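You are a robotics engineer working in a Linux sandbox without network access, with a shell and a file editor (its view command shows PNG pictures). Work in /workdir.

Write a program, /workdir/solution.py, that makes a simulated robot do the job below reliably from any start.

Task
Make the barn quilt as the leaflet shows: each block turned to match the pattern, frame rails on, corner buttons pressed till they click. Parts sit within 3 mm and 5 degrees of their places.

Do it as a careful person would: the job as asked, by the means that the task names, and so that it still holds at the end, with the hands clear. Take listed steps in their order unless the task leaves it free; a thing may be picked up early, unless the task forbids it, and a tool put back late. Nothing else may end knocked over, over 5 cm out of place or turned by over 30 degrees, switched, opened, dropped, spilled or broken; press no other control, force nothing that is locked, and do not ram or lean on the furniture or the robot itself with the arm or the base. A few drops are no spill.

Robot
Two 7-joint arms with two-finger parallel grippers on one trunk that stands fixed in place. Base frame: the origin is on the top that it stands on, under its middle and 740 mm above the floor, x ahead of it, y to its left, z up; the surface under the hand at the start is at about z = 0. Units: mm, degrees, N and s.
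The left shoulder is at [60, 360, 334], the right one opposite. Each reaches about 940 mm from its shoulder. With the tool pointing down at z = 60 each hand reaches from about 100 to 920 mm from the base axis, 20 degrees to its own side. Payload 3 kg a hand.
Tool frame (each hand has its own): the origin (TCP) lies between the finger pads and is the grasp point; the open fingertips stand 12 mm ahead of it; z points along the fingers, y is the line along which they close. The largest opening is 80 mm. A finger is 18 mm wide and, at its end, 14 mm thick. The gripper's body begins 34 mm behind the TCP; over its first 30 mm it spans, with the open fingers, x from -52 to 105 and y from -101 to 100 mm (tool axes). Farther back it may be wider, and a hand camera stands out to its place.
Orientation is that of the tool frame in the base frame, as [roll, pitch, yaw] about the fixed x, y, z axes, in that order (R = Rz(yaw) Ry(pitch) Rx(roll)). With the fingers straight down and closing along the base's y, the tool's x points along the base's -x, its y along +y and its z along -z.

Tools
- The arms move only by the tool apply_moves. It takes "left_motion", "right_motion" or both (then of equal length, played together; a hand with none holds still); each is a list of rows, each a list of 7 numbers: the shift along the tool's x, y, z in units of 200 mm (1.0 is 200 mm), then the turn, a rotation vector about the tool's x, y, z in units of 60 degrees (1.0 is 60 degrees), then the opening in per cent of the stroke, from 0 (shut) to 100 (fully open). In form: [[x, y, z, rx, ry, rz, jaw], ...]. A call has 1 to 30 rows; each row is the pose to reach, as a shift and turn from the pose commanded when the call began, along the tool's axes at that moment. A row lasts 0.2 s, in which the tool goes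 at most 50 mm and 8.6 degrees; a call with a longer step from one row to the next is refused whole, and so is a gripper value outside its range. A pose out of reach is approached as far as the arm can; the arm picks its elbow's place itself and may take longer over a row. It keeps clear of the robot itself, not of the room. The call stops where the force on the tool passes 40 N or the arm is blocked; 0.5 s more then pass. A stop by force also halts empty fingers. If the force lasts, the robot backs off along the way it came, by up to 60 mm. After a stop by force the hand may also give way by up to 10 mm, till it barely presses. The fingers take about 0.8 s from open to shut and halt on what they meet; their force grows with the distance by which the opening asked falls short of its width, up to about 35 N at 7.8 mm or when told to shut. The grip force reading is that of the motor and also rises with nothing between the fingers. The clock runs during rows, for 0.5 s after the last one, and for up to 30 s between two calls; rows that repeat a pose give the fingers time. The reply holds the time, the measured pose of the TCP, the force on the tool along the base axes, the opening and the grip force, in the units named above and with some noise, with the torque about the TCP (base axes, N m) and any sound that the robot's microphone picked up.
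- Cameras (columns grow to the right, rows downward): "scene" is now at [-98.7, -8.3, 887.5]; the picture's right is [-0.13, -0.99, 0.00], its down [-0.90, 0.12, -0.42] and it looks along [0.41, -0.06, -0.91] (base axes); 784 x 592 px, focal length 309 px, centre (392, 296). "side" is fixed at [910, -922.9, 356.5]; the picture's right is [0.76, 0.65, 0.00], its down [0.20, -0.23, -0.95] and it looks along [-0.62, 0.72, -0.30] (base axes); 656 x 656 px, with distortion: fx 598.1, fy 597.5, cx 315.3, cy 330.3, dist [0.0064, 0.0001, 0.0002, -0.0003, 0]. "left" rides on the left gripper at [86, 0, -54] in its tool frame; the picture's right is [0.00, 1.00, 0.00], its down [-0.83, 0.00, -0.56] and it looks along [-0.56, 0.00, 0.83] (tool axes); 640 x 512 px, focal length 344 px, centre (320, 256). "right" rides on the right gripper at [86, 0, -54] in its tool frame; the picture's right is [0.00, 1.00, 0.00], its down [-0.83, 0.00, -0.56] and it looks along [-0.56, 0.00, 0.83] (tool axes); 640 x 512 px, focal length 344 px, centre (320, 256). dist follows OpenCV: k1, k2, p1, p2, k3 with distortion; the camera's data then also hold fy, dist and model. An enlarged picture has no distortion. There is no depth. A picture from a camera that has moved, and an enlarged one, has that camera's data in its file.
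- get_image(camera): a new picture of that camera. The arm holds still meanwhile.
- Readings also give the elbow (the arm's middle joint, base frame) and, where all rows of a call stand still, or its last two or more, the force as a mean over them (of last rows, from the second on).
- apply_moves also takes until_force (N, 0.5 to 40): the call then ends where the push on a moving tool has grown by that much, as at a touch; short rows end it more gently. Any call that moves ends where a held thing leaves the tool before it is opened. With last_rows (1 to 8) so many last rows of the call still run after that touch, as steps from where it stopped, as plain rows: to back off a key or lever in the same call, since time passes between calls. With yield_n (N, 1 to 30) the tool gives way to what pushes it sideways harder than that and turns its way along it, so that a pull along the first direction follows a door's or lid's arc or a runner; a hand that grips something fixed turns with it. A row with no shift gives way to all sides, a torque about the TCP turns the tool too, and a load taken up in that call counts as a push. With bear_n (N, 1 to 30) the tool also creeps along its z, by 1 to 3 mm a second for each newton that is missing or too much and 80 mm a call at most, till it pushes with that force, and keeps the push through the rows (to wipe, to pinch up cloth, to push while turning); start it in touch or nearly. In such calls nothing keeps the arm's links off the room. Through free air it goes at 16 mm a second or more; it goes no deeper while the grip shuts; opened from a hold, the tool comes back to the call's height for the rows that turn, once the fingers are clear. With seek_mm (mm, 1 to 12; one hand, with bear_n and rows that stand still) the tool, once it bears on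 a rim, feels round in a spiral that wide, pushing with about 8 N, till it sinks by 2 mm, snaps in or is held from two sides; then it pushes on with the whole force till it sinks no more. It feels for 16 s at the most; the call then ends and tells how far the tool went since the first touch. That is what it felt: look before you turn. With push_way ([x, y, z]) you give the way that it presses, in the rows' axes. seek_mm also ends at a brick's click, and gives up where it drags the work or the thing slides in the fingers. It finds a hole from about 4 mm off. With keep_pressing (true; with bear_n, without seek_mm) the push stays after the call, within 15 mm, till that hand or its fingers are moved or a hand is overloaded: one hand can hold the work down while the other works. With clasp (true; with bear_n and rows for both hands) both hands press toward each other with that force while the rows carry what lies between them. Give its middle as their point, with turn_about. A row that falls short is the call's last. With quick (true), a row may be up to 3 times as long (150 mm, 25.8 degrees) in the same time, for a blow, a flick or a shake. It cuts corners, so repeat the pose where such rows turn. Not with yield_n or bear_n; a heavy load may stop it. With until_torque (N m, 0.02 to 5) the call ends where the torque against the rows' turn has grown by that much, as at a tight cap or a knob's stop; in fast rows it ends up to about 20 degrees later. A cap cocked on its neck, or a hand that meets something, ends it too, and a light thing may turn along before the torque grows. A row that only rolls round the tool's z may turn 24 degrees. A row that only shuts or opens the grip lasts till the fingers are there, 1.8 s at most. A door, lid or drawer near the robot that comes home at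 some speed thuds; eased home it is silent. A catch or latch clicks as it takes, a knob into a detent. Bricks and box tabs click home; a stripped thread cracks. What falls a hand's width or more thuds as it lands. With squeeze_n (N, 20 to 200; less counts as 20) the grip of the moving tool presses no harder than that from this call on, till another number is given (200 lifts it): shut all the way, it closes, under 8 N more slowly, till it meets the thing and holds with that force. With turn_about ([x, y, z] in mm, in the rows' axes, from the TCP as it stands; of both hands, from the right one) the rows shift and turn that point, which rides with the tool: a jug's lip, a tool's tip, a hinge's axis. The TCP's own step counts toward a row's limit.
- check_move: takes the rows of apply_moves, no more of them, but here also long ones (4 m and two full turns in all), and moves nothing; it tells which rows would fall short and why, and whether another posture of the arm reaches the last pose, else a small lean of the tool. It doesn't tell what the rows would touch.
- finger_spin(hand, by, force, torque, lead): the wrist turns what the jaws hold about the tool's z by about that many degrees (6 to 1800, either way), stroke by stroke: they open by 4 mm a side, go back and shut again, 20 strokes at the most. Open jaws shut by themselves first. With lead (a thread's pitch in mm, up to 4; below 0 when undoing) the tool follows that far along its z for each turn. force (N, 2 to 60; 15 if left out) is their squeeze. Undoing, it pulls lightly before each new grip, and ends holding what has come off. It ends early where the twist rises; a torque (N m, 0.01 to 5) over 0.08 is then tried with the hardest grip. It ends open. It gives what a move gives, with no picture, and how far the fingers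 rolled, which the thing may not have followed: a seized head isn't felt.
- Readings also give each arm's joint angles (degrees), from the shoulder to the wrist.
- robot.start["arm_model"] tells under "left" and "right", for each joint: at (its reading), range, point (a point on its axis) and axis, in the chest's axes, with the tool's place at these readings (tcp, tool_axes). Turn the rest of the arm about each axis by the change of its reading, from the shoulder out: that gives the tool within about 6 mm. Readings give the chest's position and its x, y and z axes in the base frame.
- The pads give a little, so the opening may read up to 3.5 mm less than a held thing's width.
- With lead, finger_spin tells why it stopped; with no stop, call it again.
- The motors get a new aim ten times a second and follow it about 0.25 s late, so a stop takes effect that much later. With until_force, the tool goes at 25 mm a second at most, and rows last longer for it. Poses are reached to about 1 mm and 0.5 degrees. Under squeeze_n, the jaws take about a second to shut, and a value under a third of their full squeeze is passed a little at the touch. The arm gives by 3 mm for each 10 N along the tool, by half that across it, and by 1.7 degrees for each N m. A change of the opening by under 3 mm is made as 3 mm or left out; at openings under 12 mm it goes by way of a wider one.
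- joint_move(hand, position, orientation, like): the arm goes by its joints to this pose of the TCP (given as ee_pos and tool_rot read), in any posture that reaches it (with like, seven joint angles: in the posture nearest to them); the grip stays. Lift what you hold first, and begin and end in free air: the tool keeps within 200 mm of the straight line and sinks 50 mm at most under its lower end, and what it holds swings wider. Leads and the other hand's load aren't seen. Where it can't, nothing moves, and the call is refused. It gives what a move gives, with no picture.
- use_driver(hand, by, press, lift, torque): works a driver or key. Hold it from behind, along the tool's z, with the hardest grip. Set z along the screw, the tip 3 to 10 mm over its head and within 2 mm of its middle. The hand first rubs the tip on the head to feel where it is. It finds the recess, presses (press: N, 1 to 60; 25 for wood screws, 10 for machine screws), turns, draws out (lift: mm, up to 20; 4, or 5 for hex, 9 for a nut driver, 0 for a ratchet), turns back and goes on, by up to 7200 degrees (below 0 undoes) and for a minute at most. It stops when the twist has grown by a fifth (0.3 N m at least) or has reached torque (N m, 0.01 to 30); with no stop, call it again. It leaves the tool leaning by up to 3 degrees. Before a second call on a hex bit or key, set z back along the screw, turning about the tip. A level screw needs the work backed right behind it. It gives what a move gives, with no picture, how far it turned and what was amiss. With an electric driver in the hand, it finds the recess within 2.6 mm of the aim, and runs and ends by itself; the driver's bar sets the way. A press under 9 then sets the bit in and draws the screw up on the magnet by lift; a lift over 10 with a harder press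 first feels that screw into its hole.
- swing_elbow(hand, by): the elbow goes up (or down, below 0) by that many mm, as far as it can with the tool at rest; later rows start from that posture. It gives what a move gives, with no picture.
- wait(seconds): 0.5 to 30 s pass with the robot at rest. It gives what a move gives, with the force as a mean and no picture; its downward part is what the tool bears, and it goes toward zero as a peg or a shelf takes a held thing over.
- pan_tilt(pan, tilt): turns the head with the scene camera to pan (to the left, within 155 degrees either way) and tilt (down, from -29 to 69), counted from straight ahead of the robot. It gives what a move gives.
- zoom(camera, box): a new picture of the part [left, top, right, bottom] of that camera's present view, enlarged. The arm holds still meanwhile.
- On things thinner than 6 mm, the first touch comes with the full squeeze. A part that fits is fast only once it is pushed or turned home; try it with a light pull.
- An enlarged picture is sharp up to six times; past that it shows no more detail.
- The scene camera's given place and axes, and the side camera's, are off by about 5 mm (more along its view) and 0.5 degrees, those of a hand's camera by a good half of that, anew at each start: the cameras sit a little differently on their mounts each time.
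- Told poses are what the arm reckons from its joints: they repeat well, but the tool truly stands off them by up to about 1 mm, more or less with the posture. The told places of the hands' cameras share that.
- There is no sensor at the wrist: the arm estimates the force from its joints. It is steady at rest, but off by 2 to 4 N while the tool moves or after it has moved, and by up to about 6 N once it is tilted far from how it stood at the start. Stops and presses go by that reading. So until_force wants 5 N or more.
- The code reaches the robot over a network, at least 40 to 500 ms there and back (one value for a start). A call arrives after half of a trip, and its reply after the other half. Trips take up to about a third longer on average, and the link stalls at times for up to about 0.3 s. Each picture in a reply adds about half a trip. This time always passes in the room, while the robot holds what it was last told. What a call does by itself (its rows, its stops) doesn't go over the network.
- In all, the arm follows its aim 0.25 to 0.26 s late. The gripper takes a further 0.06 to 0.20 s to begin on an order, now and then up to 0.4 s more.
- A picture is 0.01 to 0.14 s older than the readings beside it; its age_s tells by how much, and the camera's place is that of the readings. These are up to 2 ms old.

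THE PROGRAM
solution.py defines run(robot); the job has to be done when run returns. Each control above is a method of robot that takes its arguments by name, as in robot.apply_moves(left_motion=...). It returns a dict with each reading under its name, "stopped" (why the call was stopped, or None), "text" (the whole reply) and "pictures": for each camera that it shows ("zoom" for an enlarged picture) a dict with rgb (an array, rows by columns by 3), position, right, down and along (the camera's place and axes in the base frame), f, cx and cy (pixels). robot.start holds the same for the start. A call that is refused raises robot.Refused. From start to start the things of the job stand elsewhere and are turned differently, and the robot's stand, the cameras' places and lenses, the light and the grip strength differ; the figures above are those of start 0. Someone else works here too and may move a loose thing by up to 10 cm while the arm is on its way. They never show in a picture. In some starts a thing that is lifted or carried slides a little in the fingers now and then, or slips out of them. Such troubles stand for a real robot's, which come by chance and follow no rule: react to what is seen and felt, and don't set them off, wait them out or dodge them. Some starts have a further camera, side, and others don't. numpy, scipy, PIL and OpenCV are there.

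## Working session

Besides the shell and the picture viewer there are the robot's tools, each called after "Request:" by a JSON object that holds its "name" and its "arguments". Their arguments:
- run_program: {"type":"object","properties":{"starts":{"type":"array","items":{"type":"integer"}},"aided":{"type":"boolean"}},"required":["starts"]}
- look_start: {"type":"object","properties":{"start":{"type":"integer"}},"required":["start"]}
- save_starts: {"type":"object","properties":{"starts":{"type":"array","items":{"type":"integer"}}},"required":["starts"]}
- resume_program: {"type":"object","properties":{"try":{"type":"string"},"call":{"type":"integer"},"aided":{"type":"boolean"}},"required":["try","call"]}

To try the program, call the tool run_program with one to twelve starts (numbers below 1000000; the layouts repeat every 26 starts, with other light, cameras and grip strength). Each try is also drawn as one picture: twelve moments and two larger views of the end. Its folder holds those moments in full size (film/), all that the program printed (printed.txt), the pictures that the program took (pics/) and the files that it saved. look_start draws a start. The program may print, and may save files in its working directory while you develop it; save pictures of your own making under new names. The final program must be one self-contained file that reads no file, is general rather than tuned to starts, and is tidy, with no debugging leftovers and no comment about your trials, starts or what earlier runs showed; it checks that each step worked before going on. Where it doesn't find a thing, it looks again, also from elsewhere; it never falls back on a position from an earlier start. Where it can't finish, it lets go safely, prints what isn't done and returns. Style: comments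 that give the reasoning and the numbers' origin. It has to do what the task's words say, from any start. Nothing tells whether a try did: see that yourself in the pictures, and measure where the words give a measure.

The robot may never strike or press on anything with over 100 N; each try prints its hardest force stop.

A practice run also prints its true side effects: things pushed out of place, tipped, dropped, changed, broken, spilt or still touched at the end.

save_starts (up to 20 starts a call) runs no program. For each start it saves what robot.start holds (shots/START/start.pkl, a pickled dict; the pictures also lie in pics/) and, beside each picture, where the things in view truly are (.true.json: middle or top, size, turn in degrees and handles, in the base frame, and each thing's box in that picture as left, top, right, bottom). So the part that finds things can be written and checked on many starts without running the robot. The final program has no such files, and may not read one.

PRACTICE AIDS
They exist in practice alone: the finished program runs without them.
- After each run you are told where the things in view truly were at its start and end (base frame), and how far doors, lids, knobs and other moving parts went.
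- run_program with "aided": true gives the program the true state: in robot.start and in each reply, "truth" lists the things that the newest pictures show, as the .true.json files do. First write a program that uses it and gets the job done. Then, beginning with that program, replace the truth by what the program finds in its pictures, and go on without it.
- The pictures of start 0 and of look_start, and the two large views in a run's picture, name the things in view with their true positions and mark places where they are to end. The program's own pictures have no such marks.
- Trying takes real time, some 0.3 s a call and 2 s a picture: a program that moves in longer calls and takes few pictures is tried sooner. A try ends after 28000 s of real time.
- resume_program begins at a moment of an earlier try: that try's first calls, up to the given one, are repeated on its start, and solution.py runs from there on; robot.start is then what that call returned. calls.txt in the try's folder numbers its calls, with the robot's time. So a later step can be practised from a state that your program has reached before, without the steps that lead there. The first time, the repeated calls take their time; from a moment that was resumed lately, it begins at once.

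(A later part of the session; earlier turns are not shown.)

```bash
cd /workdir; wc -l src/*.py; cat dev/build.sh; cat src/i_job.py
```

```text
   123 src/a_base.py
   205 src/b_kit.py
   153 src/c_arm.py
   436 src/d_vision.py
   138 src/e_room.py
   426 src/f_plan.py
   142 src/g_rig.py
   167 src/h_map.py
   661 src/i_job.py
  2451 total
cd /workdir; if [ "$1" = final ]; then cat src/[a-z]_*.py | grep -v "# DEBUG$" > solution.py; else cat src/[a-z]_*.py dev/z_debug.py > solution.py; fi; python -c "import ast;ast.parse(open('solution.py').read())"; wc -l solution.py


# ------------------------------------------------------------------- getting about and looking

# Postures to wait in, a raised and a low one; the first joint is chosen for the table at hand.
FOLDS = np.array([(0, -18, 0, -75, 0, 57, 0), (0, -10, 0, -125, 0, 115, 0)], float)


class Scout:
    """Moves the empty hands and keeps the map.  One arm works at a time; the other is parked."""

    def __init__(self, robot):
        self.rig, self.map = Rig(robot), None
        self.parking = {}
        self.main = None      # the hand that builds

    def say(self, text):
        print(f"{self.rig.reading['time_s']:.0f} s: {text}")

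    def motion(self, hand, under_way=False):
        """The arm's freedom with the other one parked, or as it stands if it has no parking yet."""
        other = self.parking.get(OTHER[hand], self.rig.posture(OTHER[hand]))
        return Motion(hand, self.map.room, other, self.rig.refused[hand] + self.rig.struck, under_way)

    def rise(self, hand):
        """Bring a hand that is near the table up into free air."""
        rig = self.rig
        tool = rig.tool(hand)
        lowest = apply(tool, EMPTY_HAND)[:, 2].min()
        if lowest < FREE_AIR + 10:
            ground = self.map.ground()
            lift = max(ground.top + 5 - lowest, 0)
            way = self.motion(hand, True).way_out(rig.posture(hand), tool, finger_points(rig.width(hand))[::2], ground, lift)
            rig.move(hand, way[0] if way else [shift(z=lift) @ tool])
        if rig.openings[hand] > AJAR:
            rig.jaws(hand, AJAR)

    def travel(self, hand, q):
        rig = self.rig
        if apart(hand, rig.posture(hand), q) > 8:
            self.park(OTHER[hand])
            self.rise(hand)
            route = self.motion(hand).route(rig.posture(hand), q)
            if route is None:
                rig.refused[hand].append(tool_at(hand, q))
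                raise Setback(f"there is no way for the {hand} arm")
            rig.swing(hand, route)

    def park(self, hand):
        if apart(hand, self.rig.posture(hand), self.parking[hand]) > 80:
            self.rise(hand)
            route = self.motion(hand).route(self.rig.posture(hand), self.parking[hand])
            if route is None:
                raise Setback(f"there is no way for the {hand} arm")
            self.rig.swing(hand, route)

    def choose_parking(self, hand):
        """Park where the arm neither hides the table from the head camera nor stands over it."""
        rig, room = self.rig, self.map.room
        spots = apply(room.table, lattice(np.linspace(-0.7, 0.6, 12), np.linspace(-0.8, 0.8, 20), [0]) * [*room.half, 0])
        rays = room.eye + np.linspace(0.1, 1, 20)[:, None] * (spots - room.eye)[:, None]
        columns = spots[:, None] + lattice([0], [0], (300, 400, 500, 600))

        def cost(q):
            balls = ball_centres(hand, link_frames(hand, q))
            return ((ball_gaps(rays, balls, BALL_RADIUS).min(1) < 0).mean() + abs(q[0] - rig.posture(hand)[0]) / 3000
                    + (ball_gaps(columns, balls, BALL_RADIUS).min(1) < 100).mean())

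        options = np.array([fold + [azimuth, *[0] * 6] for fold in FOLDS for azimuth in range(-150, 151, 25)])
        options = options[self.motion(hand).in_free_air(options).min(1) > 25]
        for q in sorted(options, key=cost):
            route = self.motion(hand).route(rig.posture(hand), q)
            if route:
                rig.swing(hand, route)
                self.parking[hand] = q
                return
        self.parking[hand] = rig.posture(hand)

    def hand_view(self, hand):
        view = self.rig.look(hand)
        self.map.hide_fixtures(view)
        return view

    def look(self, hand):
        """Update the map from a hand camera; gives the things that it showed."""
        view = self.hand_view(hand)
        fit = self.map.track_board(view)
        return self.map.observe(view, SIGHT) + [self.map.board] * bool(fit)

    def views_round(self, hand, point, distance, tilts):
        """Views of a point from three sides, as far apart as is easy; none if it is out of reach."""
        stands = self.motion(hand).viewpoints(point, distance, tilts)[:16]
        trio = max(itertools.combinations(stands, 3), default=(), key=lambda trio: sum(
            min(abs(wrap(a[1] - b[1])), 100) ** 0.5 - (a[2] + b[2]) / 2 for a, b in itertools.combinations(trio, 2)))
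        views = []
        for q, _, _ in sorted(trio, key=lambda stand: stand[0][6]):
            self.travel(hand, q)
            views.append(self.hand_view(hand))
        return views

    def calibrate(self, hand):
        """Find a hand camera's true mount from views of the board, if the hand gets there."""
        camera, board = self.rig.cameras[hand], self.map.board
        views = [] if camera.calibrated else self.views_round(hand, board.T[:3, 3] + [0, 0, STUD_TOP], 215, (10, 30))
        if views and not calibrate(camera, views, board, self.map.area_near(board.T[:3, 3], 130)):
            self.map.stale = True
            raise Setback(f"the {hand} camera did not find the board")

    def head_views(self):
        """The whole table from the head, then six enlarged pieces of it, with the arms parked."""
        room = self.map.room
        for hand in SHOULDERS:
            self.park(hand)
        whole = self.rig.look("scene")
        middles = apply(room.table, lattice((-0.4, 0.35), (-0.57, 0, 0.57), [0]) * [*room.half, 0])
        views = [whole] + [self.rig.zoom(whole, middle, 290) for middle in middles]
        for view in views:
            self.map.hide_fixtures(view)
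        return views

    def prepare(self):
        """Clear the view, map the table and calibrate the cameras against the board."""
        rig = self.rig
        if self.map is None:
            self.map = Map(Room(rig.look("scene")))
        for hand in SHOULDERS:
            if hand not in self.parking:      # the hands may start beside the top of the leaflet
                rig.move(hand, [shift(z=max(LEAFLET_TOP + 110 - rig.tool(hand)[2, 3], 1)) @ rig.tool(hand)], opening=AJAR)
                self.choose_parking(hand)
        room, board = self.map.room, self.map.board
        x, y = room.table[:2, 3]
        rig.call(rig.robot.pan_tilt, pan=float(np.degrees(np.arctan2(y, x + 100))), tilt=66)
        views = self.head_views()
        self.map.survey(views)
        from_head = board.T
        main = min(SHOULDERS, key=lambda hand: gap(shift(*SHOULDERS[hand]), from_head))
        self.calibrate(main)
        # The head camera's error, mostly under 15 mm, is much the same all over the table.
        from_hand = board.T
        if gap(from_hand, from_head) > 15:      # or else the board was moved meanwhile
            views = self.head_views()
            self.map.survey(views)
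            from_head, board.T = board.T, from_hand
        if gap(from_hand, from_head) < 45:
            error = from_hand[:3, 3] - from_head[:3, 3]
            rig.cameras["scene"].mount[:3, 3] += error @ views[0].told[:3, :3]
            room.table, room.leaflet = shift(*error) @ room.table, shift(*error) @ room.leaflet
        self.map.survey(views)
        self.main = main

    def hands_for(self, point):
        """The hands in the order in which to send them to a point; the builder has a head start."""
        return sorted(SHOULDERS, key=lambda hand: np.linalg.norm(point[:2] - SHOULDERS[hand]) - 200 * (hand == self.main))

    def find_near(self, kind, point):
        """Look closely for a part that is not on the map, however it lies; tells whether one is there."""
        point = np.r_[point[:2], 15]
        for hand in self.hands_for(point):
            self.calibrate(hand)
            views = self.views_round(hand, point, STRAY_SIGHT, (-8, 10, 30))      # slanting views tell heights best
            if views:
                for view in views:
                    self.map.track_board(view)
                T = self.map.seat_taken(views, kind)
                if T is None:
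                    T = find_stray([self.map.news(view, kind) for view in views], kind, self.map.area_near(point, 150), self.map.ground())
                print("stray", kind.name, T is not None and (T[:3, 3], lean_of(T), yaw_of(T)))  # DEBUG
                if T is not None:
                    self.map.add_found(Part(kind, T, STRAY_SIGHT / views[0].focal))
                for view in views:
                    self.map.observe(view, SIGHT)
                return T is not None
        return False

    def search(self, kind):
        """Look until every part of a kind is accounted for: from the head, then with a hand at
        whatever has its colours and wherever the head can't see."""
        views = self.head_views()
        self.map.survey(views)
        for spot in self.map.odd_spots(views[1:], kind)[:4]:
            if self.map.lacks(kind):
                self.find_near(kind, spot)
        for _ in range(12):
            spot = self.map.blind_spot(self.map.board.T[:3, 3])
            if spot is None or not self.map.lacks(kind):
                break
            self.map.give_up_on(spot)
            for hand in self.hands_for(spot):
                stands = [q for q, _, _ in self.motion(hand).viewpoints(spot, 260)[:8]]
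                if stands:
                    self.travel(hand, min(stands, key=lambda q: effort(q, self.rig.posture(hand))))
                    self.look(hand)
                    break


# --------------------------------------------------------------------- taking and setting down

OVER_QUILT = QUILT_TOP + 3      # the last look at a held part has its underside this high


class Handler(Scout):
    """Takes things and sets them down, and checks each stage of that."""

    def __init__(self, robot):
        super().__init__(robot)
        self.holding = None      # the plan whose thing the fingers have closed on
        self.in_doubt = None     # the part that has left the map and is not yet known to be down
        self.blocked = None      # a place that would not take its part

    def take(self, make_plan):
        """Go to the thing of a plan, measure it from near by and grip it.  make_plan gives the
        best plan for what is known at the time.  Gives the plan that was followed, or None."""
        rig, plan = self.rig, make_plan()
        if plan is None:
            return None
        hand = plan.hand
        self.calibrate(hand)
        for _ in range(3):
            self.travel(hand, plan.entry)
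            self.look(hand)
            plan = make_plan()
            if plan is None:
                return None
            if apart(hand, plan.entry, rig.posture(hand)) < 25:
                break
        else:
            self.travel(hand, plan.entry)
        thing, before = plan.thing, plan.thing.T
        rig.jaws(hand, plan.opening)
        rig.move(hand, plan.approach, stride=20)
        # Someone may have moved it meanwhile, so it is measured once more just before the grip.
        there = thing in self.look(hand) or thing in self.map.parts and thing.blur < CLOSE_UP
        if not there and thing in self.map.parts:      # something is there, but it doesn't lie flat
            self.map.parts.remove(thing)
            self.in_doubt = thing
        if not there or gap(thing.T, before) > 10 or angle_between(thing.T, before) > 8:
            raise Setback("the thing is not where it was")
        grip = thing.T @ plan.grasp
        if finger_room(self.motion(hand), self.map.ground([thing]), grip, plan.opening - 3) < -1.5:
            raise Setback("there is no room for the fingers")
        if not self.can_follow(plan, [grip] + plan.way):
            rig.refused[hand].append(grip)
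            raise Setback(f"the {hand} arm does not stand as planned")
        rig.confirm(hand, [grip] + plan.way)
        if gap(rig.tool(hand), grip) > 1.5:
            rig.move(hand, [shift(z=HOVER) @ grip])
        if thing in self.map.parts:
            self.map.parts.remove(thing)
            self.in_doubt = thing
        if rig.feel(hand, grip, 8, 4.0):
            rig.refused[hand].append(grip)
            raise Setback("the fingers met something on the way down")
        self.holding = plan
        rig.jaws(hand, 0)
        self.check_grip()
        return plan

    def can_follow(self, plan, waypoints):
        path = along(self.rig.tool(plan.hand), waypoints, 20)
        return bool(self.motion(plan.hand, True).follow(self.rig.posture(plan.hand), [path], finger_points(plan.width)[::2]))

    def check_turn(self, *waypoints):
        """To make up for a part that has turned in the fingers, the hand leaves its planned way."""
        if angle_between(self.rig.tool(self.holding.hand), waypoints[-1]) > 5 and not self.can_follow(self.holding, waypoints):
            raise Setback("the part has turned too far in the fingers")

    def gripping(self):
        """The pads give, so the opening may read up to 3.5 mm under the width of what is held."""
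        return -4 < self.rig.width(self.holding.hand) - self.holding.width < 2

    def check_grip(self):
        if not self.gripping():
            raise Setback("the fingers don't hold what they should")

    def held_pose(self):
        return self.rig.tool(self.holding.hand) @ inverse(self.holding.grasp)

    def measure_held(self):
        """Correct the grasp to what the hand camera shows; gives the rest of that view.  The pads
        fix a part across them; between them it can slide and pitch."""
        plan = self.holding
        kind, view, guess = plan.thing.kind, self.rig.look(plan.hand), self.held_pose()
        self.check_grip()
        at_pads = np.eye(6)      # takes a step of the part to the step that the pads feel
        at_pads[:3, 3:] = np.cross(np.eye(3), plan.grasp[:3, 3]).T
        at_pads = np.kron(np.eye(2), turn(2, -heading(plan.grasp))[:3, :3]) @ at_pads
        fit, slid = (Fit([view], guess, kind.pieces, at_pads.T @ prior @ at_pads, spans) for prior, spans in (
            (doubt([1, 1, 0.7], [0.5, 0.3, 0.5]), (2.5, 1.5)), (doubt([4, 1, 4], [0.7, 4, 0.7]), (9, 4, 1.5))))
        print("held counts", fit.count, slid.count, fit.visible, step_of(inverse(fit.T) @ slid.T) * [1, 1, 1, 57, 57, 57])  # DEBUG
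        if slid.count > 1.15 * fit.count + 2:      # stray edges must not pass for a slide
            fit = slid
        if fit.share > 0.3:      # else it has no outline against its background, and touch must tell
            plan.grasp = inverse(fit.T) @ self.rig.tool(plan.hand)
        view.hide(apply(self.held_pose(), kind.corners * [1.06, 1.06, 1]))
< truncated lines 307-374 >
...  before, goal, height = goal, board.T @ on_board, fit.T[2, 3] if fit else height
            if gap(goal, before) > 12 or angle_between(goal, before) > 6:      # the board was moved
                way = self.way_to(goal)
                if way is None:
                    raise Setback("the place has gone out of reach")
                self.carry(way)
                continue
            above = shift(z=height + OVER_QUILT - BOARD_TOP) @ goal
            miss = np.abs(apply(self.held_pose(), kind.corners) - apply(above, kind.corners)).max(0)
            print("miss", miss, "grasp", plan.grasp[:3, 3], fit and (fit.share, fit.T[:3, 3], yaw_of(fit.T)))  # DEBUG
            self.check_turn(above @ plan.grasp)
            touched = miss.max() > 0.5 and rig.feel(hand, above @ plan.grasp, 8, 4.0)
            if touched:      # the part hangs lower than it seemed to
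                plan.grasp = shift(z=np.clip(self.held_pose()[2, 3] - QUILT_TOP, 0, 8)) @ plan.grasp
                rig.move(hand, [shift(z=6) @ rig.tool(hand)])
            elif miss[2] < 4 and miss[:2].max() < 1.5:
                return shift(z=height + release_lift(self.map.ground(), goal @ plan.grasp, plan.width)) @ goal @ plan.grasp
        raise Setback(f"the {kind.name} does not line up with its place")

    def entered(self, end):
        """Friction may stop a part on the chamfer of its stud or pin; let go, it slides on."""
        self.check_grip()
        below = QUILT_TOP - 3.5 if self.holding.thing.kind.round else STUD_TOP
        return self.held_pose()[2, 3] < below or self.rig.tool(self.holding.hand)[2, 3] < end[2, 3] + 2

    def lower_in(self):
        """Lower the held part into its place; where it catches on a rim, look again, then feel for it."""
        rig, hand = self.rig, self.holding.hand
        for by_feel in (False, True, True):
            end = self.line_up()
            above = rig.tool(hand)
            rig.feel(hand, end, 7, 1.5)
            print("down", self.held_pose()[2, 3], (end @ inverse(self.holding.grasp))[2, 3], rig.reading[hand + "_contact_force"])  # DEBUG
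            if by_feel and not self.entered(end):
                rig.seek(hand)
                print("seek", rig.reading["text"][-300:])  # DEBUG
                rig.move(hand, [shift(z=release_lift(self.map.ground(), rig.tool(hand), self.holding.width)) @ rig.tool(hand)])
            if self.entered(end):
                return
            rig.move(hand, [above])
        self.blocked, self.map.stale = self.holding.place, True
        raise Setback(f"the {self.holding.thing.kind.name} does not go into its place")

    def press_home(self, hand, place):
        """Press with shut fingers on the part below them, ever harder until it is down or, if it
        is a button, clicks.  Their height tells whether it sits, and a picture which way round."""
        rig, kind, tips, opening = self.rig, place.kind, finger_points(0), self.rig.openings[hand]
        if rig.jaws(hand, 0) > 4:
            rig.jaws(hand, opening)
            raise Setback(f"the {kind.name} stands higher than it seemed to")
        start, seated = rig.tool(hand), BOARD_TOP + kind.height
        for force in (15, 25, 36) if kind.round else (9, 20, 20, 20):      # a cocked part goes down in jerks
            rig.feel(hand, shift(z=seated - 3 - 0.4 * force - apply(start, tips)[:, 2].min()) @ start, force, 1.2)
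            height, clicked = apply(rig.tool(hand), tips)[:, 2].min() - seated, rig.heard_click()
            print("press", force, height, rig.reading[hand + "_contact_force"], clicked)  # DEBUG
            down = abs(height) < (3 if clicked else 1.5)
            if down and (clicked or not kind.round):
                break
        rig.move(hand, [start])
        self.rise(hand)
        view, place.filled = self.hand_view(hand), down
        self.map.track_board(view)
        share = colour_share(view, kind, self.map.board.T @ place.on_board, kind.top_colours)
        print("share", share)  # DEBUG
        if not down or share < 0.75:
            place.filled = False
            raise Setback(f"the {kind.name} does not sit in its place")
        self.in_doubt = None
        self.say(f"a {kind.name} is in place")

    def fill(self):
        """Put the held part into its place."""
        plan = self.holding
        plan.place.pressed_again = False
        self.carry(plan.way)
        self.lower_in()
        top = self.held_pose()[2, 3] + plan.thing.kind.height
        self.let_go(top + 6 - apply(self.rig.tool(plan.hand), finger_points(0))[:, 2].min())
        self.press_home(plan.hand, plan.place)

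    def press_in(self, hand, part):
        """A part that has dropped into a place only needs pressing; tells whether that was tried."""
        place = self.map.board.place_under(part)
        if place is None or place.pressed_again:
            return False
        motion, fingers, top = self.motion(hand), finger_points(AJAR)[::2], part.corners()[:, 2].max()
        starts = np.array([grasp_pose(*part.T[:2, 3], top + 8, yaw, tilt) for tilt in (0, 15, 30) for yaw in range(0, 360, 20)])
        postures, costs = motion.solve(shift(z=BOARD_TOP + part.kind.height - top - 8) @ starts, fingers)
        for k in np.argsort(costs, kind="stable")[:min(8, np.isfinite(costs).sum())]:
            way_out = motion.way_out(postures[k], starts[k], fingers, self.map.ground())
            if way_out:
                self.travel(hand, way_out[1])
                self.map.parts.remove(part)
                self.in_doubt, place.pressed_again = part, True
                self.rig.jaws(hand, 0)
                self.rig.move(hand, way_out[0][-2::-1], stride=20)
                if self.rig.feel(hand, starts[k], 8, 4.0):
                    raise Setback("the fingers met something on the way down")
                self.press_home(hand, place)
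                return True
        return False

    def free_hands(self):
        if self.holding and self.in_doubt and self.gripping():
            self.put_down()
        if self.holding:
            self.let_go(HOVER)
        for hand in SHOULDERS:
            self.rise(hand)

    def recover(self):
        """After a setback: free the hands, and bring the map up to date before anything else moves."""
        self.free_hands()
        if self.map.stale:
            self.map.survey(self.head_views())
        if self.in_doubt:
            part = self.in_doubt
            found = self.find_near(part.kind, part.T[:3, 3])
            self.in_doubt = None
            if not found:
                self.search(part.kind)
        if self.blocked:      # a part that was lost may lie in it
            point, self.blocked = (self.map.board.T @ self.blocked.on_board)[:3, 3], None
            for kind in filter(self.map.lacks, STEPS):
                self.find_near(kind, point)


# ----------------------------------------------------------------------------------- the job

PATIENCE = 20      # steps in a row without a part placed; clearing the board's way takes up to 8


class Job(Handler):
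    """Decides what to do next."""

    def __init__(self, robot):
        super().__init__(robot)
        self.board_goal = []      # where the board is to be slid, once that has been chosen
        self.idle = 0             # the steps since a part was last placed

    def plan(self, hand, parts, goals, aside):
        parts = [part for part in parts if part in self.map.parts]
        if not parts or not goals:
            return None
        ground = self.map.ground(parts if aside else ())
        # Setting a part aside to grip it anew is better than straining; if that didn't help, anything goes.
        worst = 2.5 if self.idle < 2 else np.inf
        plans = (plan_transfer(self.motion(hand), ground, parts, grip, goals, aside, self.rig.posture(hand), worst)
                 for grip in grips(parts[0], aside))
        return next(filter(None, plans), None)

    def place_one(self, hand, kind):
        board = self.map.board
        plan = self.take(lambda: self.plan(hand, self.map.loose(kind), [
            (board.T @ place.on_board @ T, 0, place) for place in board.open_places(kind) for T in kind.turns], False))
        if plan:
            self.fill()
        return bool(plan)

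    def move_aside(self, hand, part, shunned=()):
        plan = self.take(lambda: self.plan(hand, [part], self.map.free_spots(part, self.main, shunned), True))
        if plan:
            self.set_aside(plan.goal, plan.way)
        return bool(plan)

    def sweep(self, goal):
        """What the board covers on its way to a goal, with 8 mm to spare, and the parts in it."""
        swept = apply(np.array([self.map.board.T, goal]), SLAB * 1.08).reshape(-1, 3)
        return swept, [part for part in self.map.parts if overlap(part.corners(), swept) > 0]

    def board_goals(self):
        """Poses of the board with every place in reach, those that mean the least work first."""
        board, motion, options = self.map.board, self.motion(self.main), []
        for x, y, spin in lattice(*[np.arange(-180, 181, 15)] * 2, (0, 12, -12, 24, -24, 40, -40)):
            goal = shift(x, y) @ board.T @ turn(2, spin)
            if 300 < motion.polar(goal)[0] < 500:
                swept, in_way = self.sweep(goal)
                if self.map.room.clearance(swept).min() > 0:
                    options.append((np.hypot(x, y) + abs(spin) + 150 * len(in_way), len(options), goal))
        for _, _, goal in sorted(options):
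            # The places have to stay in reach if the slide ends a few mm off its goal.
            if all(serves(motion, shift(*off) @ goal, board.places) for off in lattice((-3, 3), (-3, 3))):
                yield goal

    def make_room(self):
        """If some places are out of the arm's reach, take a step toward sliding the bare board
        to where none is: set aside a part in its way, or slide it.  Tells whether it did."""
        board = self.map.board
        if board.seated() or serves(self.motion(self.main), board.T, board.places):
            return False
        stuck = []
        for goal in itertools.islice(itertools.chain(self.board_goal, self.board_goals()), 25):
            self.board_goal = [goal]
            swept, in_way = self.sweep(goal)
            if not in_way:
                if self.slide_board(goal):
                    return True
            elif not any(part in stuck for part in in_way):
                if any(self.move_aside(self.main, part, [swept]) for part in in_way):
                    return True
                stuck += in_way
        return False

    def slide_board(self, goal):
        hand, board = self.main, self.map.board
        plan = self.take(lambda: plan_slide(self.motion(hand), self.map.ground(), board, goal))
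        if plan:
            self.map.stale = True
            self.rig.move(hand, plan.way, stride=15)
            board.T = levelled(self.held_pose())
            self.let_go(HOVER)
            self.rise(hand)
            self.map.stale, self.board_goal = board not in self.look(hand), []
            self.say("the board is slid into easy reach")
        return bool(plan)

    def clear_beside(self, part):
        """Set aside the nearest neighbour of a part that can be moved; tells whether one could."""
        others = [other for kind in STEPS for other in self.map.loose(kind) if other is not part and gap(other.T, part.T) < 130]
        return any(self.move_aside(hand, other) for other in sorted(others, key=lambda other: gap(other.T, part.T))
                   for hand in self.hands_for(other.T[:3, 3]))

    def step(self, kind):
        """One step toward the next place of a kind, by the simplest means that has a plan."""
        for stray in self.map.strays():
            hands = self.hands_for(stray.T[:3, 3])
            if any(means(hand, stray) for means in (self.press_in, self.move_aside) for hand in hands) or self.clear_beside(stray):
                return
        if self.make_room():
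            return
        if not self.map.loose(kind):
            self.search(kind)
            if not self.map.loose(kind):
                raise Setback(f"no {kind.name} is to be seen that lies free")
        for hand in (self.main, OTHER[self.main]):
            if self.place_one(hand, kind) or any(self.move_aside(hand, part) for part in self.map.loose(kind)):
                return
        if not any(self.clear_beside(part) for part in self.map.loose(kind)):
            self.map.stale = True
            for refused in self.rig.refused.values():      # what was in the way may be gone by now
                refused.clear()
            raise Setback(f"no {kind.name} can be reached")

    def inspect(self):
        """With the arms parked, see from the head that every place shows its colours.  A part
        that doesn't is looked at from near by, like one that fell."""
        for hand in SHOULDERS:
            self.park(hand)
        board = self.map.board
        view = self.rig.zoom(self.rig.look("scene"), board.T[:3, 3], 170)
        T = Fit([view], board.T, board.pieces(view), doubt([4, 4, 1], [0.2, 0.2, 1])).T
        shares = place_shares(view, board, T)
        print("inspect", np.round(shares, 2).tolist())  # DEBUG
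        for place, share in zip(board.places, shares):
            if share < 0.6:
                place.filled, self.in_doubt = False, Part(place.kind, board.T @ place.on_board)
                raise Setback(f"a {place.kind.name} does not look right")

    def to_do(self):
        """The kinds of the parts that are not in place, in the leaflet's order."""
        return [place.kind for place in (self.map.board if self.map else Board(np.eye(4))).open_places()]

    def build(self):
        """Tells whether the quilt was finished."""
        fewest = len(self.to_do())
        while self.idle < PATIENCE:
            try:
                if self.main is None:
                    self.prepare()
                self.recover()
                if not self.to_do():
                    self.inspect()
                    return True
                self.step(self.to_do()[0])
            except Setback as setback:
                self.say(setback)
            self.idle = 0 if len(self.to_do()) < fewest else self.idle + 1
            fewest = min(fewest, len(self.to_do()))
        return False

    def withdraw(self):
        """Put down what is held and park the arms."""
        for _ in range(4 * bool(self.parking)):
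            try:
                self.free_hands()
                for hand in self.parking:
                    self.park(hand)
                return
            except Setback as setback:
                self.say(setback)


def run(robot):
    job = Job(robot)
    if job.build():
        job.say("the quilt is finished")
    else:
        job.withdraw()
        to_do = job.to_do()
        job.say("not done: " + (", ".join(f"{to_do.count(kind)} x {kind.name}" for kind in STEPS if kind in to_do) or "the last check"))
```

```bash
cd /workdir; cat src/g_rig.py; cat src/a_base.py
```

```text
# --------------------------------------------------------------------------------- the robot

ROW_UNITS = np.repeat([200.0, np.radians(60)], 3)
# A move by the joints has to stay near the straight line, so long ones are cut into such pieces.
JOINT_STRIDE = np.array([65, 45, 65, 55, 110, 110, 330])


class Rig:
    """The robot's controls and its latest readings, in the terms of this program."""

    def __init__(self, robot):
        self.robot, self.reading = robot, robot.start
        self.cameras = {name: Camera() for name in ("scene", "left", "right")}
        self.openings = {hand: self.width(hand) for hand in SHOULDERS}
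        self.refused = {hand: [] for hand in SHOULDERS}      # poses that the robot would not take
        self.struck = []      # poses at which a hand ran into something; they are never tried again

    def posture(self, hand):
        return np.array(self.reading[hand + "_joint angles"]) * SIGNS[hand] + ZEROS[hand]

    def tool(self, hand):
        angles = self.reading[hand + "_tool_rot"]
        return pose(self.reading[hand + "_ee_pos"], Rotation.from_euler("xyz", angles, degrees=True).as_matrix())

    def width(self, hand):
        return self.reading[hand + "_width"]

    def call(self, control, **arguments):
        try:
            self.reading = control(**arguments)
        except self.robot.Refused as refusal:
            raise Setback(f"the robot refused: {refusal}") from None

    def rows(self, hand, poses):
        back, jaw = inverse(self.tool(hand)), float(np.clip(100 * self.openings[hand] / STROKE, 0, 100))
        steps = np.array([step_of(back @ T) for T in poses])
        for last, rotation in zip(steps[:, 3:], steps[1:, 3:]):
            if np.linalg.norm(rotation - last) > np.pi:      # past half a turn, keep to the same way round
                rotation *= 1 - 2 * np.pi / np.linalg.norm(rotation)
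        return {hand + "_motion": [step.tolist() + [jaw] for step in steps / ROW_UNITS]}

    def move(self, hand, waypoints, opening=None, stride=40.0):
        """Straight through the waypoints, in calls that turn the hand by less than half a turn."""
        if opening is not None:
            self.openings[hand] = opening
        while len(waypoints):
            poses = along(self.tool(hand), waypoints, stride)
            poses, waypoints, expected = poses[:22], poses[22:], self.posture(hand)
            for T in poses:
                expected = reach(hand, [expected], T[None], 6, LOWEST - 2.5, HIGHEST + 2.5)[0][0]
            self.call(self.robot.apply_moves, **self.rows(hand, poses))
            self.check_slip()
            tool = self.tool(hand)
            if self.reading["stopped"] or np.linalg.norm(tool[:3, 3] - poses[-1][:3, 3]) > 6 or angle_between(tool, poses[-1]) > 4:
                shunned = self.struck if self.reading["stopped"] else self.refused[hand]
                shunned += [min(poses, key=lambda T: pose_distance(T, tool)), poses[-1]]
                raise Setback(f"the {hand} hand fell short of its aim: {self.reading['stopped'] or 'out of reach'}")
            if apart(hand, self.posture(hand), expected) > 80:      # what was planned from here on is no longer safe
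                self.refused[hand].append(poses[-1])
                raise Setback(f"the {hand} arm has swung its elbow out of the planned way")

    def check_slip(self):
        if "left the tool" in (self.reading["stopped"] or ""):
            raise Setback("a part has slipped out of the fingers")

    def feel(self, hand, goal, force, stride):
        """Go to a goal unless the push grows by so much on the way; tells whether it did.  The
        arm stops 0.25 s late and gives 3 mm for 10 N, so a touch overshoots by 4 N a mm of stride."""
        poses = between(self.tool(hand), goal, stride)
        for first in range(0, len(poses), 30):
            self.call(self.robot.apply_moves, **self.rows(hand, poses[first:first + 30]), until_force=force)
            self.check_slip()
            if self.reading["stopped"]:
                return True
        return False

    def seek(self, hand):
        """Bear straight down with 8 N and feel in a spiral of 5 mm for a way to sink."""
        tool = self.tool(hand)
        self.call(self.robot.apply_moves, **self.rows(hand, [tool] * 3), bear_n=8, seek_mm=5, push_way=(-tool[2, :3]).tolist())

    def heard_click(self):
        return bool(re.search("heard:.*(snap|click)", self.reading["text"]))

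    def jaws(self, hand, opening):
        self.openings[hand] = opening
        self.call(self.robot.apply_moves, **self.rows(hand, [self.tool(hand)]))
        return self.width(hand)

    def confirm(self, hand, poses):
        """Have the robot's own control try a way in thought; it knows its limits best."""
        poses = poses[:2] + poses[2:-1][::1 + len(poses) // 27] + poses[-1:]
        short = re.search(r"fall short: rows? (\d+)", self.robot.check_move(**self.rows(hand, poses))["text"])
        if short:
            self.refused[hand].append(poses[min(int(short[1]), len(poses)) - 1])
            raise Setback(f"the {hand} arm can't go the planned way")

    def swing(self, hand, route):
        """Move by the joints through the postures of a route."""
        for goal in route:
            start = self.posture(hand)
            pieces = int((np.abs(goal - start) / JOINT_STRIDE).max()) + 1
            for k in range(pieces):
                self.joint_move(hand, start + (goal - start) * (k + 1) / pieces)

    def joint_move(self, hand, q, halvings=2):
        T = tool_at(hand, q)
        try:
            self.call(self.robot.joint_move, hand=hand, position=T[:3, 3].tolist(), like=((q - ZEROS[hand]) * SIGNS[hand]).tolist(),
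                      orientation=Rotation.from_matrix(T[:3, :3]).as_euler("xyz", degrees=True).tolist())
        except Setback:
            if not halvings:
                self.refused[hand].append(T)
                raise
            self.joint_move(hand, (self.posture(hand) + q) / 2, halvings - 1)
            self.joint_move(hand, q, halvings - 1)
        if self.reading["stopped"] or apart(hand, self.posture(hand), q) > 80:
            self.refused[hand].append(self.tool(hand) if self.reading["stopped"] else T)
            raise Setback(f"the {hand} arm did not come to its posture")

    def view(self, picture, name):
        view = View(picture, self.cameras[name])
        hide_robot(view, {hand: self.posture(hand) for hand in SHOULDERS}, name)
        if name in SHOULDERS:
            hide_fingers(view, self.width(name))
        return view

    def look(self, name):
        """A picture from rest: an arm creeps on by half a millimetre after its move has ended."""
        self.call(self.robot.wait, seconds=0.5)
        return self.view(self.robot.get_image(camera=name)["pictures"][name], name)

    def zoom(self, whole, point, radius):
        """The part of the head camera's view that shows the table within radius of a point."""
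        local = whole.local(point)
        size = np.array(whole.labels.shape[::-1])
        half = np.minimum(radius * whole.focal / local[2] * size / size[1], size / 2)
        middle = np.clip(whole.pixels(local), half, size - half)
        box = [int(value) for value in np.r_[middle - half, middle + half]]
        return self.view(self.robot.zoom(camera="scene", box=box)["pictures"]["zoom"], "scene")
"""Assemble the barn quilt on its backing board, in the order of the leaflet.

The head camera gives a rough map of the table.  Each part is then measured with a hand camera,
taken by a grasp that a model of the arms finds reachable both where the part lies and at its
place, measured again in the fingers against the board, set down, pressed home and checked.
Lengths are in mm, angles in degrees, forces in N; poses are 4 x 4 matrices in the base frame.
"""
import copy
import functools
import itertools
import re

import cv2
import numpy as np
from scipy.spatial.transform import Rotation

RANDOM = np.random.default_rng(0)


class Setback(Exception):
    """A step did not work; the job looks again and goes on another way."""


# ---------------------------------------------------------------------------------- geometry

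def pose(position=(0, 0, 0), rotation=None):
    T = np.eye(4)
    T[:3, 3] = position
    if rotation is not None:
        T[:3, :3] = rotation
    return T


def shift(x=0.0, y=0.0, z=0.0):
    return pose((x, y, z))


def turn(axis, degrees):
    """A turn about axis 0, 1 or 2 (x, y, z); an array of angles gives a stack of poses."""
    angle = np.radians(degrees)
    i, j = (axis + 1) % 3, (axis + 2) % 3
    T = np.zeros(np.shape(angle) + (4, 4))
    T[..., axis, axis] = T[..., 3, 3] = 1
    T[..., i, i] = T[..., j, j] = np.cos(angle)
    T[..., j, i] = np.sin(angle)
    T[..., i, j] = -np.sin(angle)
    return T


def flat(x, y, yaw, z=0.0):
    """The pose of something that lies level."""
    return shift(x, y, z) @ turn(2, yaw)


def nudge(step):
    """The pose of a small step: three shifts, then a rotation vector in radians."""
    return pose(step[:3], Rotation.from_rotvec(step[3:]).as_matrix())


def step_of(T):
    return np.r_[T[:3, 3], Rotation.from_matrix(T[:3, :3]).as_rotvec()]


def inverse(T):
    return np.linalg.inv(T)


def apply(T, points):
    """Points (n x 3) carried by one pose or by a stack of them."""
    return points @ np.swapaxes(T[..., :3, :3], -1, -2) + T[..., None, :3, 3]


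def yaw_of(T):
    return np.degrees(np.arctan2(T[..., 1, 0], T[..., 0, 0]))


def lean_of(T):
    return np.degrees(np.arccos(np.clip(T[2, 2], -1, 1)))


def wrap(angle, period=360.0):
    return (angle + period / 2) % period - period / 2


def gap(A, B):
    """How far apart two poses are over the table."""
    return float(np.hypot(*(A[:2, 3] - B[:2, 3])))


def angle_between(A, B):
    return np.degrees(np.linalg.norm(step_of(inverse(A) @ B)[3:]))


def pose_distance(A, B):
    """One measure for shift and turn, in which 10 degrees count as 20 mm."""
    return np.linalg.norm((A - B)[..., :3, :] * [80, 80, 80, 1], axis=(-1, -2))


def levelled(T, z=0.0):
    return flat(*T[:2, 3], yaw_of(T), z)


def footprint(points):
    return cv2.convexHull(np.float32(points[:, :2]))


def overlap(points, others):
    """The area of the table that two convex solids both cover."""
    return cv2.intersectConvexConvex(footprint(points), footprint(others))[0]


def lattice(*axes):
    return np.array(list(itertools.product(*axes)), float)


def box_corners(half_x, half_y, *heights):
    return lattice((-half_x, half_x), (-half_y, half_y), heights)


def circle(radius, *heights, sides=20):
    angle = np.linspace(0, 2 * np.pi, sides, endpoint=False)
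    return np.vstack([np.c_[radius * np.cos(angle), radius * np.sin(angle), np.full(sides, z)]
                      for z in heights])
```

```bash
cd /workdir; cat src/e_room.py; sed -n 300,380p src/i_job.py; grep -n "DEBUG" src/*.py
```

```text
# ---------------------------------------------------------------------------------- the room

# The leaflet is an A3 sheet leaning back at 62 degrees on a foot; its frame has the origin in
# the middle of the lower edge and x toward the wall.
LEAFLET_HALF, LEAFLET_BACK, LEAFLET_TOP, LEAFLET_FOOT = 210.0, 140.0, 270.0, 195.0
SLOPE = np.array([LEAFLET_BACK, 0, LEAFLET_TOP])
LEAFLET_SOLID = np.vstack([lattice([0], np.linspace(-LEAFLET_HALF, LEAFLET_HALF, 9), [0]) + share * edge
                           for share in np.linspace(0, 1, 7) for edge in (SLOPE, np.array([LEAFLET_FOOT, 0, 0]))])
# The head's mast as the cameras show it: a round foot, a plate across it and a leaning pole.
MAST_FOOT_RADIUS, MAST_FOOT_TOP = 50.0, 42.0
PLATE_MIDDLE, PLATE_HALF = np.array([-14.0, 0, 92]), np.array([86.0, 28, 10])
POLE_FOOT, POLE_AXIS, POLE_RADIUS = np.array([11.0, 0, 0]), np.array([-0.158, 0, 0.987]), 18.0
# To the touch each arm's base is a cylinder of this size, though it looks slimmer.  Its brim
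# overhangs the table, so that a flat part can lie under it.
BASE_RADIUS, BASE_TOP = 100.0, 158.0
BASE_PLATE_RADIUS = 102.0      # the white plate under each arm


def outside(*distances):
    """The distance from a solid, given those from its faces, which stand square to each other."""
    return np.sqrt(sum(np.maximum(d, 0) ** 2 for d in distances)) + np.minimum(np.max(distances, 0), 0)


def ball_gaps(points, centres, radii):
    """How far each point is from the nearest of the balls."""
    squares = (points ** 2).sum(-1)[..., None] - 2 * points @ np.swapaxes(centres, -1, -2) + (centres ** 2).sum(-1)[..., None, :]
    return (np.sqrt(np.maximum(squares, 0)) - radii).min(-1)


def off_bases(points, spare):
    radius = np.linalg.norm(points[..., None, :2] - np.array(list(SHOULDERS.values())), axis=-1).min(-1)
    return outside(radius - BASE_RADIUS - spare, points[..., 2] - BASE_TOP)


def hide_robot(view, postures, own=None):
    """Hide the mast and the arms; of the hand that carries the camera only the fingers show."""
    view.hide(circle(MAST_FOOT_RADIUS + 5, 0, MAST_FOOT_TOP + 5))
    view.hide(circle(40, MAST_FOOT_TOP, 105))
    view.hide(PLATE_MIDDLE + lattice(*[(-1, 1)] * 3) * (PLATE_HALF + 5))
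    pole = POLE_FOOT + np.arange(100, 790, 25)[:, None] * POLE_AXIS
    view.hide((pole[:, None] + circle(POLE_RADIUS + 5, 0, sides=8)).reshape(-1, 3))
    for hand, q in postures.items():
        view.hide(circle(BASE_PLATE_RADIUS, 0, 15) + [*SHOULDERS[hand], 0])
        frames = link_frames(hand, q)
        shown = BALL_LINK < (5 if hand == own else 9)
        view.hide_balls(ball_centres(hand, frames)[shown], BALL_RADIUS[shown] + 6)
        if hand != own:
            view.hide(apply(frames[8], finger_points(STROKE + 10)))


def hide_fingers(view, opening):
    """Hide the camera's own fingers, with 1.5 mm to spare and more while its mount is in doubt."""
    spare = 1.5 if view.camera.calibrated else 6.0
    tool = view.told @ inverse(CAMERA)
    pad = lattice((-FINGER_HALF - spare, FINGER_HALF + spare), (-spare - 1.5, FINGER_THICK + spare), (FINGERTIP + spare, -10))
    root = np.r_[pad[pad[:, 2] < 0] * [1, 1, 0.3], lattice((-11 - spare, 13 + spare), (5 - spare, 40 + spare), (-30, -45))]
    for side, piece in itertools.product((1, -1), (pad, root)):
        view.hide(apply(tool, (piece + [0, opening / 2, 0]) * [1, side, 1]))


class Room:
    """The things that stay: the table, the wall behind it, the leaflet and other clutter."""

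    def __init__(self, view):
        self.eye = view.T[:3, 3]
        self.table, self.half = self.find_table(view)
        self.leaflet = self.find_leaflet(view)
        self.clutter = np.zeros((0, 3))

    def find_clutter(self, view):
        """With the kit hidden in the view: what covers the table both at its surface and 50 mm
        up is some tall thing.  It is kept as the middles of a layer of balls."""
        nodes, tall = grid_over(self.area(25), 8.0)
        for z in (0, 50):
            other = ~np.isin(view.labels_at(nodes + [0, 0, z]), (TABLE, UNSEEN))
            tall &= cv2.blur(np.float32(other), (5, 5)) > 0.55
        self.clutter = nodes[::3, ::3][opened(tall, 4)[::3, ::3] > 0] + [0, 0, 70]

    def area(self, margin=0.0):
        return apply(self.table, box_corners(*(self.half - margin), 0))[:, :2]

    @staticmethod
    def find_table(view):
        """The rectangle round the table's colour that lies along most of its visible border.
        Its x axis points across it, to the wall."""
        nodes, _ = grid_over(np.array([(-700, -1100), (1200, 1000)]), 6.0)
        labels = view.labels_at(nodes)
        _, patches, sizes, _ = cv2.connectedComponentsWithStats(opened(labels == TABLE, 5))
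        table = (patches > 0) & (sizes[patches, cv2.CC_STAT_AREA] > 300)
        if table.sum() < 5000:
            raise Setback("the table is not to be seen")
        rim = table & (cv2.erode(np.uint8(table), np.ones((3, 3))) == 0)
        true_edge = cv2.dilate(np.uint8((labels != TABLE) & (labels != UNSEEN)), np.ones((3, 3)))[rim] > 0
        yaws = np.arange(-45, 45, 0.5)
        turned = apply(turn(2, -yaws), nodes[rim])[..., :2]
        low, high = turned.min(1, keepdims=True), turned.max(1, keepdims=True)
        k = np.exp(-np.minimum(turned - low, high - turned).min(2) / 8)[:, true_edge].sum(1).argmax()
        middle, half = (low + high)[k, 0] / 2, (high - low)[k, 0] / 2
        T = turn(2, yaws[k]) @ shift(*middle)
        return (T, half) if half[0] < half[1] else (T @ turn(2, -np.copysign(90, yaws[k])), half[::-1])

    def find_leaflet(self, view):
        """The sheet's white border with table beside it and below it; it stands near the wall."""
        across = np.linspace(-1, 1, 15)[:, None] * [0, LEAFLET_HALF - 7, 0]
        sides = np.vstack([share * SLOPE + [[0, -1, 0], [0, 1, 0]] * np.array(LEAFLET_HALF) for share in np.linspace(0.05, 0.5, 8)])
        border = np.r_[across + 0.035 * SLOPE, sides * [1, 0.97, 1]]
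        beside = np.r_[across - [9, 0, 0], sides * [1, 1.04, 1]]
        table = np.r_[votes(len(border), white=1.0, table=-1.0), votes(len(beside), white=-0.5, table=1.0)]
        wall = self.half[0]
        centres = apply(self.table, lattice(np.arange(wall - 380, wall - 120, 9), np.arange(-350, 350, 12), [0]))
        yaws = yaw_of(self.table) + np.arange(-24, 25, 3.0)
        for _ in range(2):      # a coarse and a fine search; the fine one takes the middle of the best
            scores, best = best_turns(view, np.r_[border, beside], table, centres, yaws)
            top = scores >= scores.max() - 0.01
            found = flat(*centres[top, :2].mean(0), best[top].mean())
            centres = apply(found, lattice(np.arange(-12, 13, 2), np.arange(-21, 22, 3), [0]))
            yaws = yaw_of(found) + np.arange(-3, 3.1, 0.5)
        if scores.max() < 0.3:
            raise Setback("the leaflet is not to be seen")
        return found

    def clearance(self, points):
        """How far points are from these things and the mast, beyond a margin for each of them
        that covers the doubt of its place."""
        x, y, z = np.moveaxis(points, -1, 0)
        wall = self.half[0] - (points - self.table[:3, 3]) @ self.table[:3, 0] - 30
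        u, v, _ = np.moveaxis((points - self.leaflet[:3, 3]) @ self.leaflet[:3, :3], -1, 0)
        front = np.maximum((z * LEAFLET_BACK - u * LEAFLET_TOP) / np.linalg.norm(SLOPE), z - LEAFLET_TOP)
        leaflet = outside(front, np.abs(v) - LEAFLET_HALF) - 15
        foot = outside(np.hypot(x, y) - MAST_FOOT_RADIUS, z - MAST_FOOT_TOP) - 3
        plate = outside(*np.moveaxis(np.abs(points - PLATE_MIDDLE) - PLATE_HALF, -1, 0)) - 4
        pole = np.hypot(y, (points - POLE_FOOT) @ np.cross(POLE_AXIS, [0, 1, 0])) - POLE_RADIUS - 16
        gaps = [wall, leaflet, foot, plate, pole]
        if len(self.clutter):
            gaps.append(ball_gaps(points, self.clutter, 60.0))
        return np.min(gaps, 0)
        plan = self.holding
        if self.in_doubt:
            self.in_doubt.T = self.held_pose()
        self.rig.jaws(plan.hand, min(max(self.rig.width(plan.hand), plan.width - 1) + 11, STROKE))
        self.holding = None
        self.rig.move(plan.hand, [shift(z=height) @ self.rig.tool(plan.hand)])

    def way_to(self, goal):
        """A new way for the held part from where it is, or None."""
        plan, hand = self.holding, self.holding.hand
        found = carry_way(self.motion(hand, True), self.map.ground(), self.rig.posture(hand),
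                          Part(plan.thing.kind, self.held_pose()), plan.width, plan.grasp, goal)
        return found and found[0]

    def carry(self, way):
        """Follow a way up to where it goes straight down."""
        last = min(k for k, T in enumerate(way) if gap(T, way[-1]) < 0.5 and angle_between(T, way[-1]) < 0.5)
        self.rig.move(self.holding.hand, way[:last + 1], stride=20)
        self.check_grip()

    def set_aside(self, goal, way):
        rig, plan = self.rig, self.holding
        part = plan.thing
        self.carry(way)
        if not part.toppled():
            self.map.observe(self.measure_held(), SIGHT)
            if any(Part(part.kind, goal).meets(other) for other in self.map.parts):
                raise Setback("something has come to lie in the chosen spot")
        end = goal @ plan.grasp
        end = shift(z=release_lift(self.map.ground(), end, plan.width)) @ end
        self.check_turn(shift(z=OVER_QUILT) @ end, end)
        rig.move(plan.hand, [shift(z=OVER_QUILT) @ end])
        rig.feel(plan.hand, end, 8, 2.5)
        self.check_grip()
        self.let_go(HOVER)
        if not part.astray():      # else it has yet to fall onto its face, and is looked for
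            self.map.add_found(Part(part.kind, part.T, np.inf))
            self.in_doubt = None
        self.say(f"the {plan.hand} hand has set a {part.kind.name} aside")

    def put_down(self):
        """Bring a part that can't go where it was meant to onto the bare table, or else lower it
        where it is."""
        rig, plan = self.rig, self.holding
        part = Part(plan.thing.kind, self.held_pose())
        goals = [(plan.thing.T, 3, None)] + self.map.free_spots(part, self.main, ())
        for goal, _, _ in sorted(goals, key=lambda goal: goal[1])[:30] * (not plan.abandoned):
            way = self.way_to(goal)
            if way:
                plan.abandoned = True
                return self.set_aside(goal, way)
        rig.feel(plan.hand, shift(z=-part.corners()[:, 2].min()) @ rig.tool(plan.hand), 7, 2.5)
        self.let_go(HOVER)

    def line_up(self):
        """Bring the held part over its place, seen in the same picture as the part itself, so
        that the errors of arm and camera cancel.  Gives the tool's pose for letting go."""
        rig, plan, board = self.rig, self.holding, self.map.board
        hand, kind, goal, height = plan.hand, plan.thing.kind, plan.goal, 0.0
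        on_board = inverse(board.T) @ kind.nearest_turn(board.T @ plan.place.on_board, goal)
        for _ in range(7):
            fit = self.map.track_board(self.measure_held())
            before, goal, height = goal, board.T @ on_board, fit.T[2, 3] if fit else height
            if gap(goal, before) > 12 or angle_between(goal, before) > 6:      # the board was moved
                way = self.way_to(goal)
                if way is None:
                    raise Setback("the place has gone out of reach")
                self.carry(way)
                continue
            above = shift(z=height + OVER_QUILT - BOARD_TOP) @ goal
            miss = np.abs(apply(self.held_pose(), kind.corners) - apply(above, kind.corners)).max(0)
            print("miss", miss, "grasp", plan.grasp[:3, 3], fit and (fit.share, fit.T[:3, 3], yaw_of(fit.T)))  # DEBUG
            self.check_turn(above @ plan.grasp)
            touched = miss.max() > 0.5 and rig.feel(hand, above @ plan.grasp, 8, 4.0)
            if touched:      # the part hangs lower than it seemed to
                plan.grasp = shift(z=np.clip(self.held_pose()[2, 3] - QUILT_TOP, 0, 8)) @ plan.grasp
                rig.move(hand, [shift(z=6) @ rig.tool(hand)])
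            elif miss[2] < 4 and miss[:2].max() < 1.5:
                return shift(z=height + release_lift(self.map.ground(), goal @ plan.grasp, plan.width)) @ goal @ plan.grasp
        raise Setback(f"the {kind.name} does not line up with its place")

src/d_vision.py:417:    print("worth", bred, fitted, [(round(fit.share, 2), round(lean_of(fit.T))) for fit in fits])  # DEBUG
src/d_vision.py:435:    print("socket", facing, np.median(light[:6]) / max(np.median(light[6:]), 1), lean_of(shown))  # DEBUG
src/i_job.py:167:                print("stray", kind.name, T is not None and (T[:3, 3], lean_of(T), yaw_of(T)))  # DEBUG
src/i_job.py:289:        print("held counts", fit.count, slid.count, fit.visible, step_of(inverse(fit.T) @ slid.T) * [1, 1, 1, 57, 57, 57])  # DEBUG
src/i_job.py:371:            print("miss", miss, "grasp", plan.grasp[:3, 3], fit and (fit.share, fit.T[:3, 3], yaw_of(fit.T)))  # DEBUG
src/i_job.py:394:            print("down", self.held_pose()[2, 3], (end @ inverse(self.holding.grasp))[2, 3], rig.reading[hand + "_contact_force"])  # DEBUG
src/i_job.py:397:                print("seek", rig.reading["text"][-300:])  # DEBUG
src/i_job.py:416:            print("press", force, height, rig.reading[hand + "_contact_force"], clicked)  # DEBUG
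src/i_job.py:425:        print("share", share)  # DEBUG
src/i_job.py:614:        print("inspect", np.round(shares, 2).tolist())  # DEBUG
```

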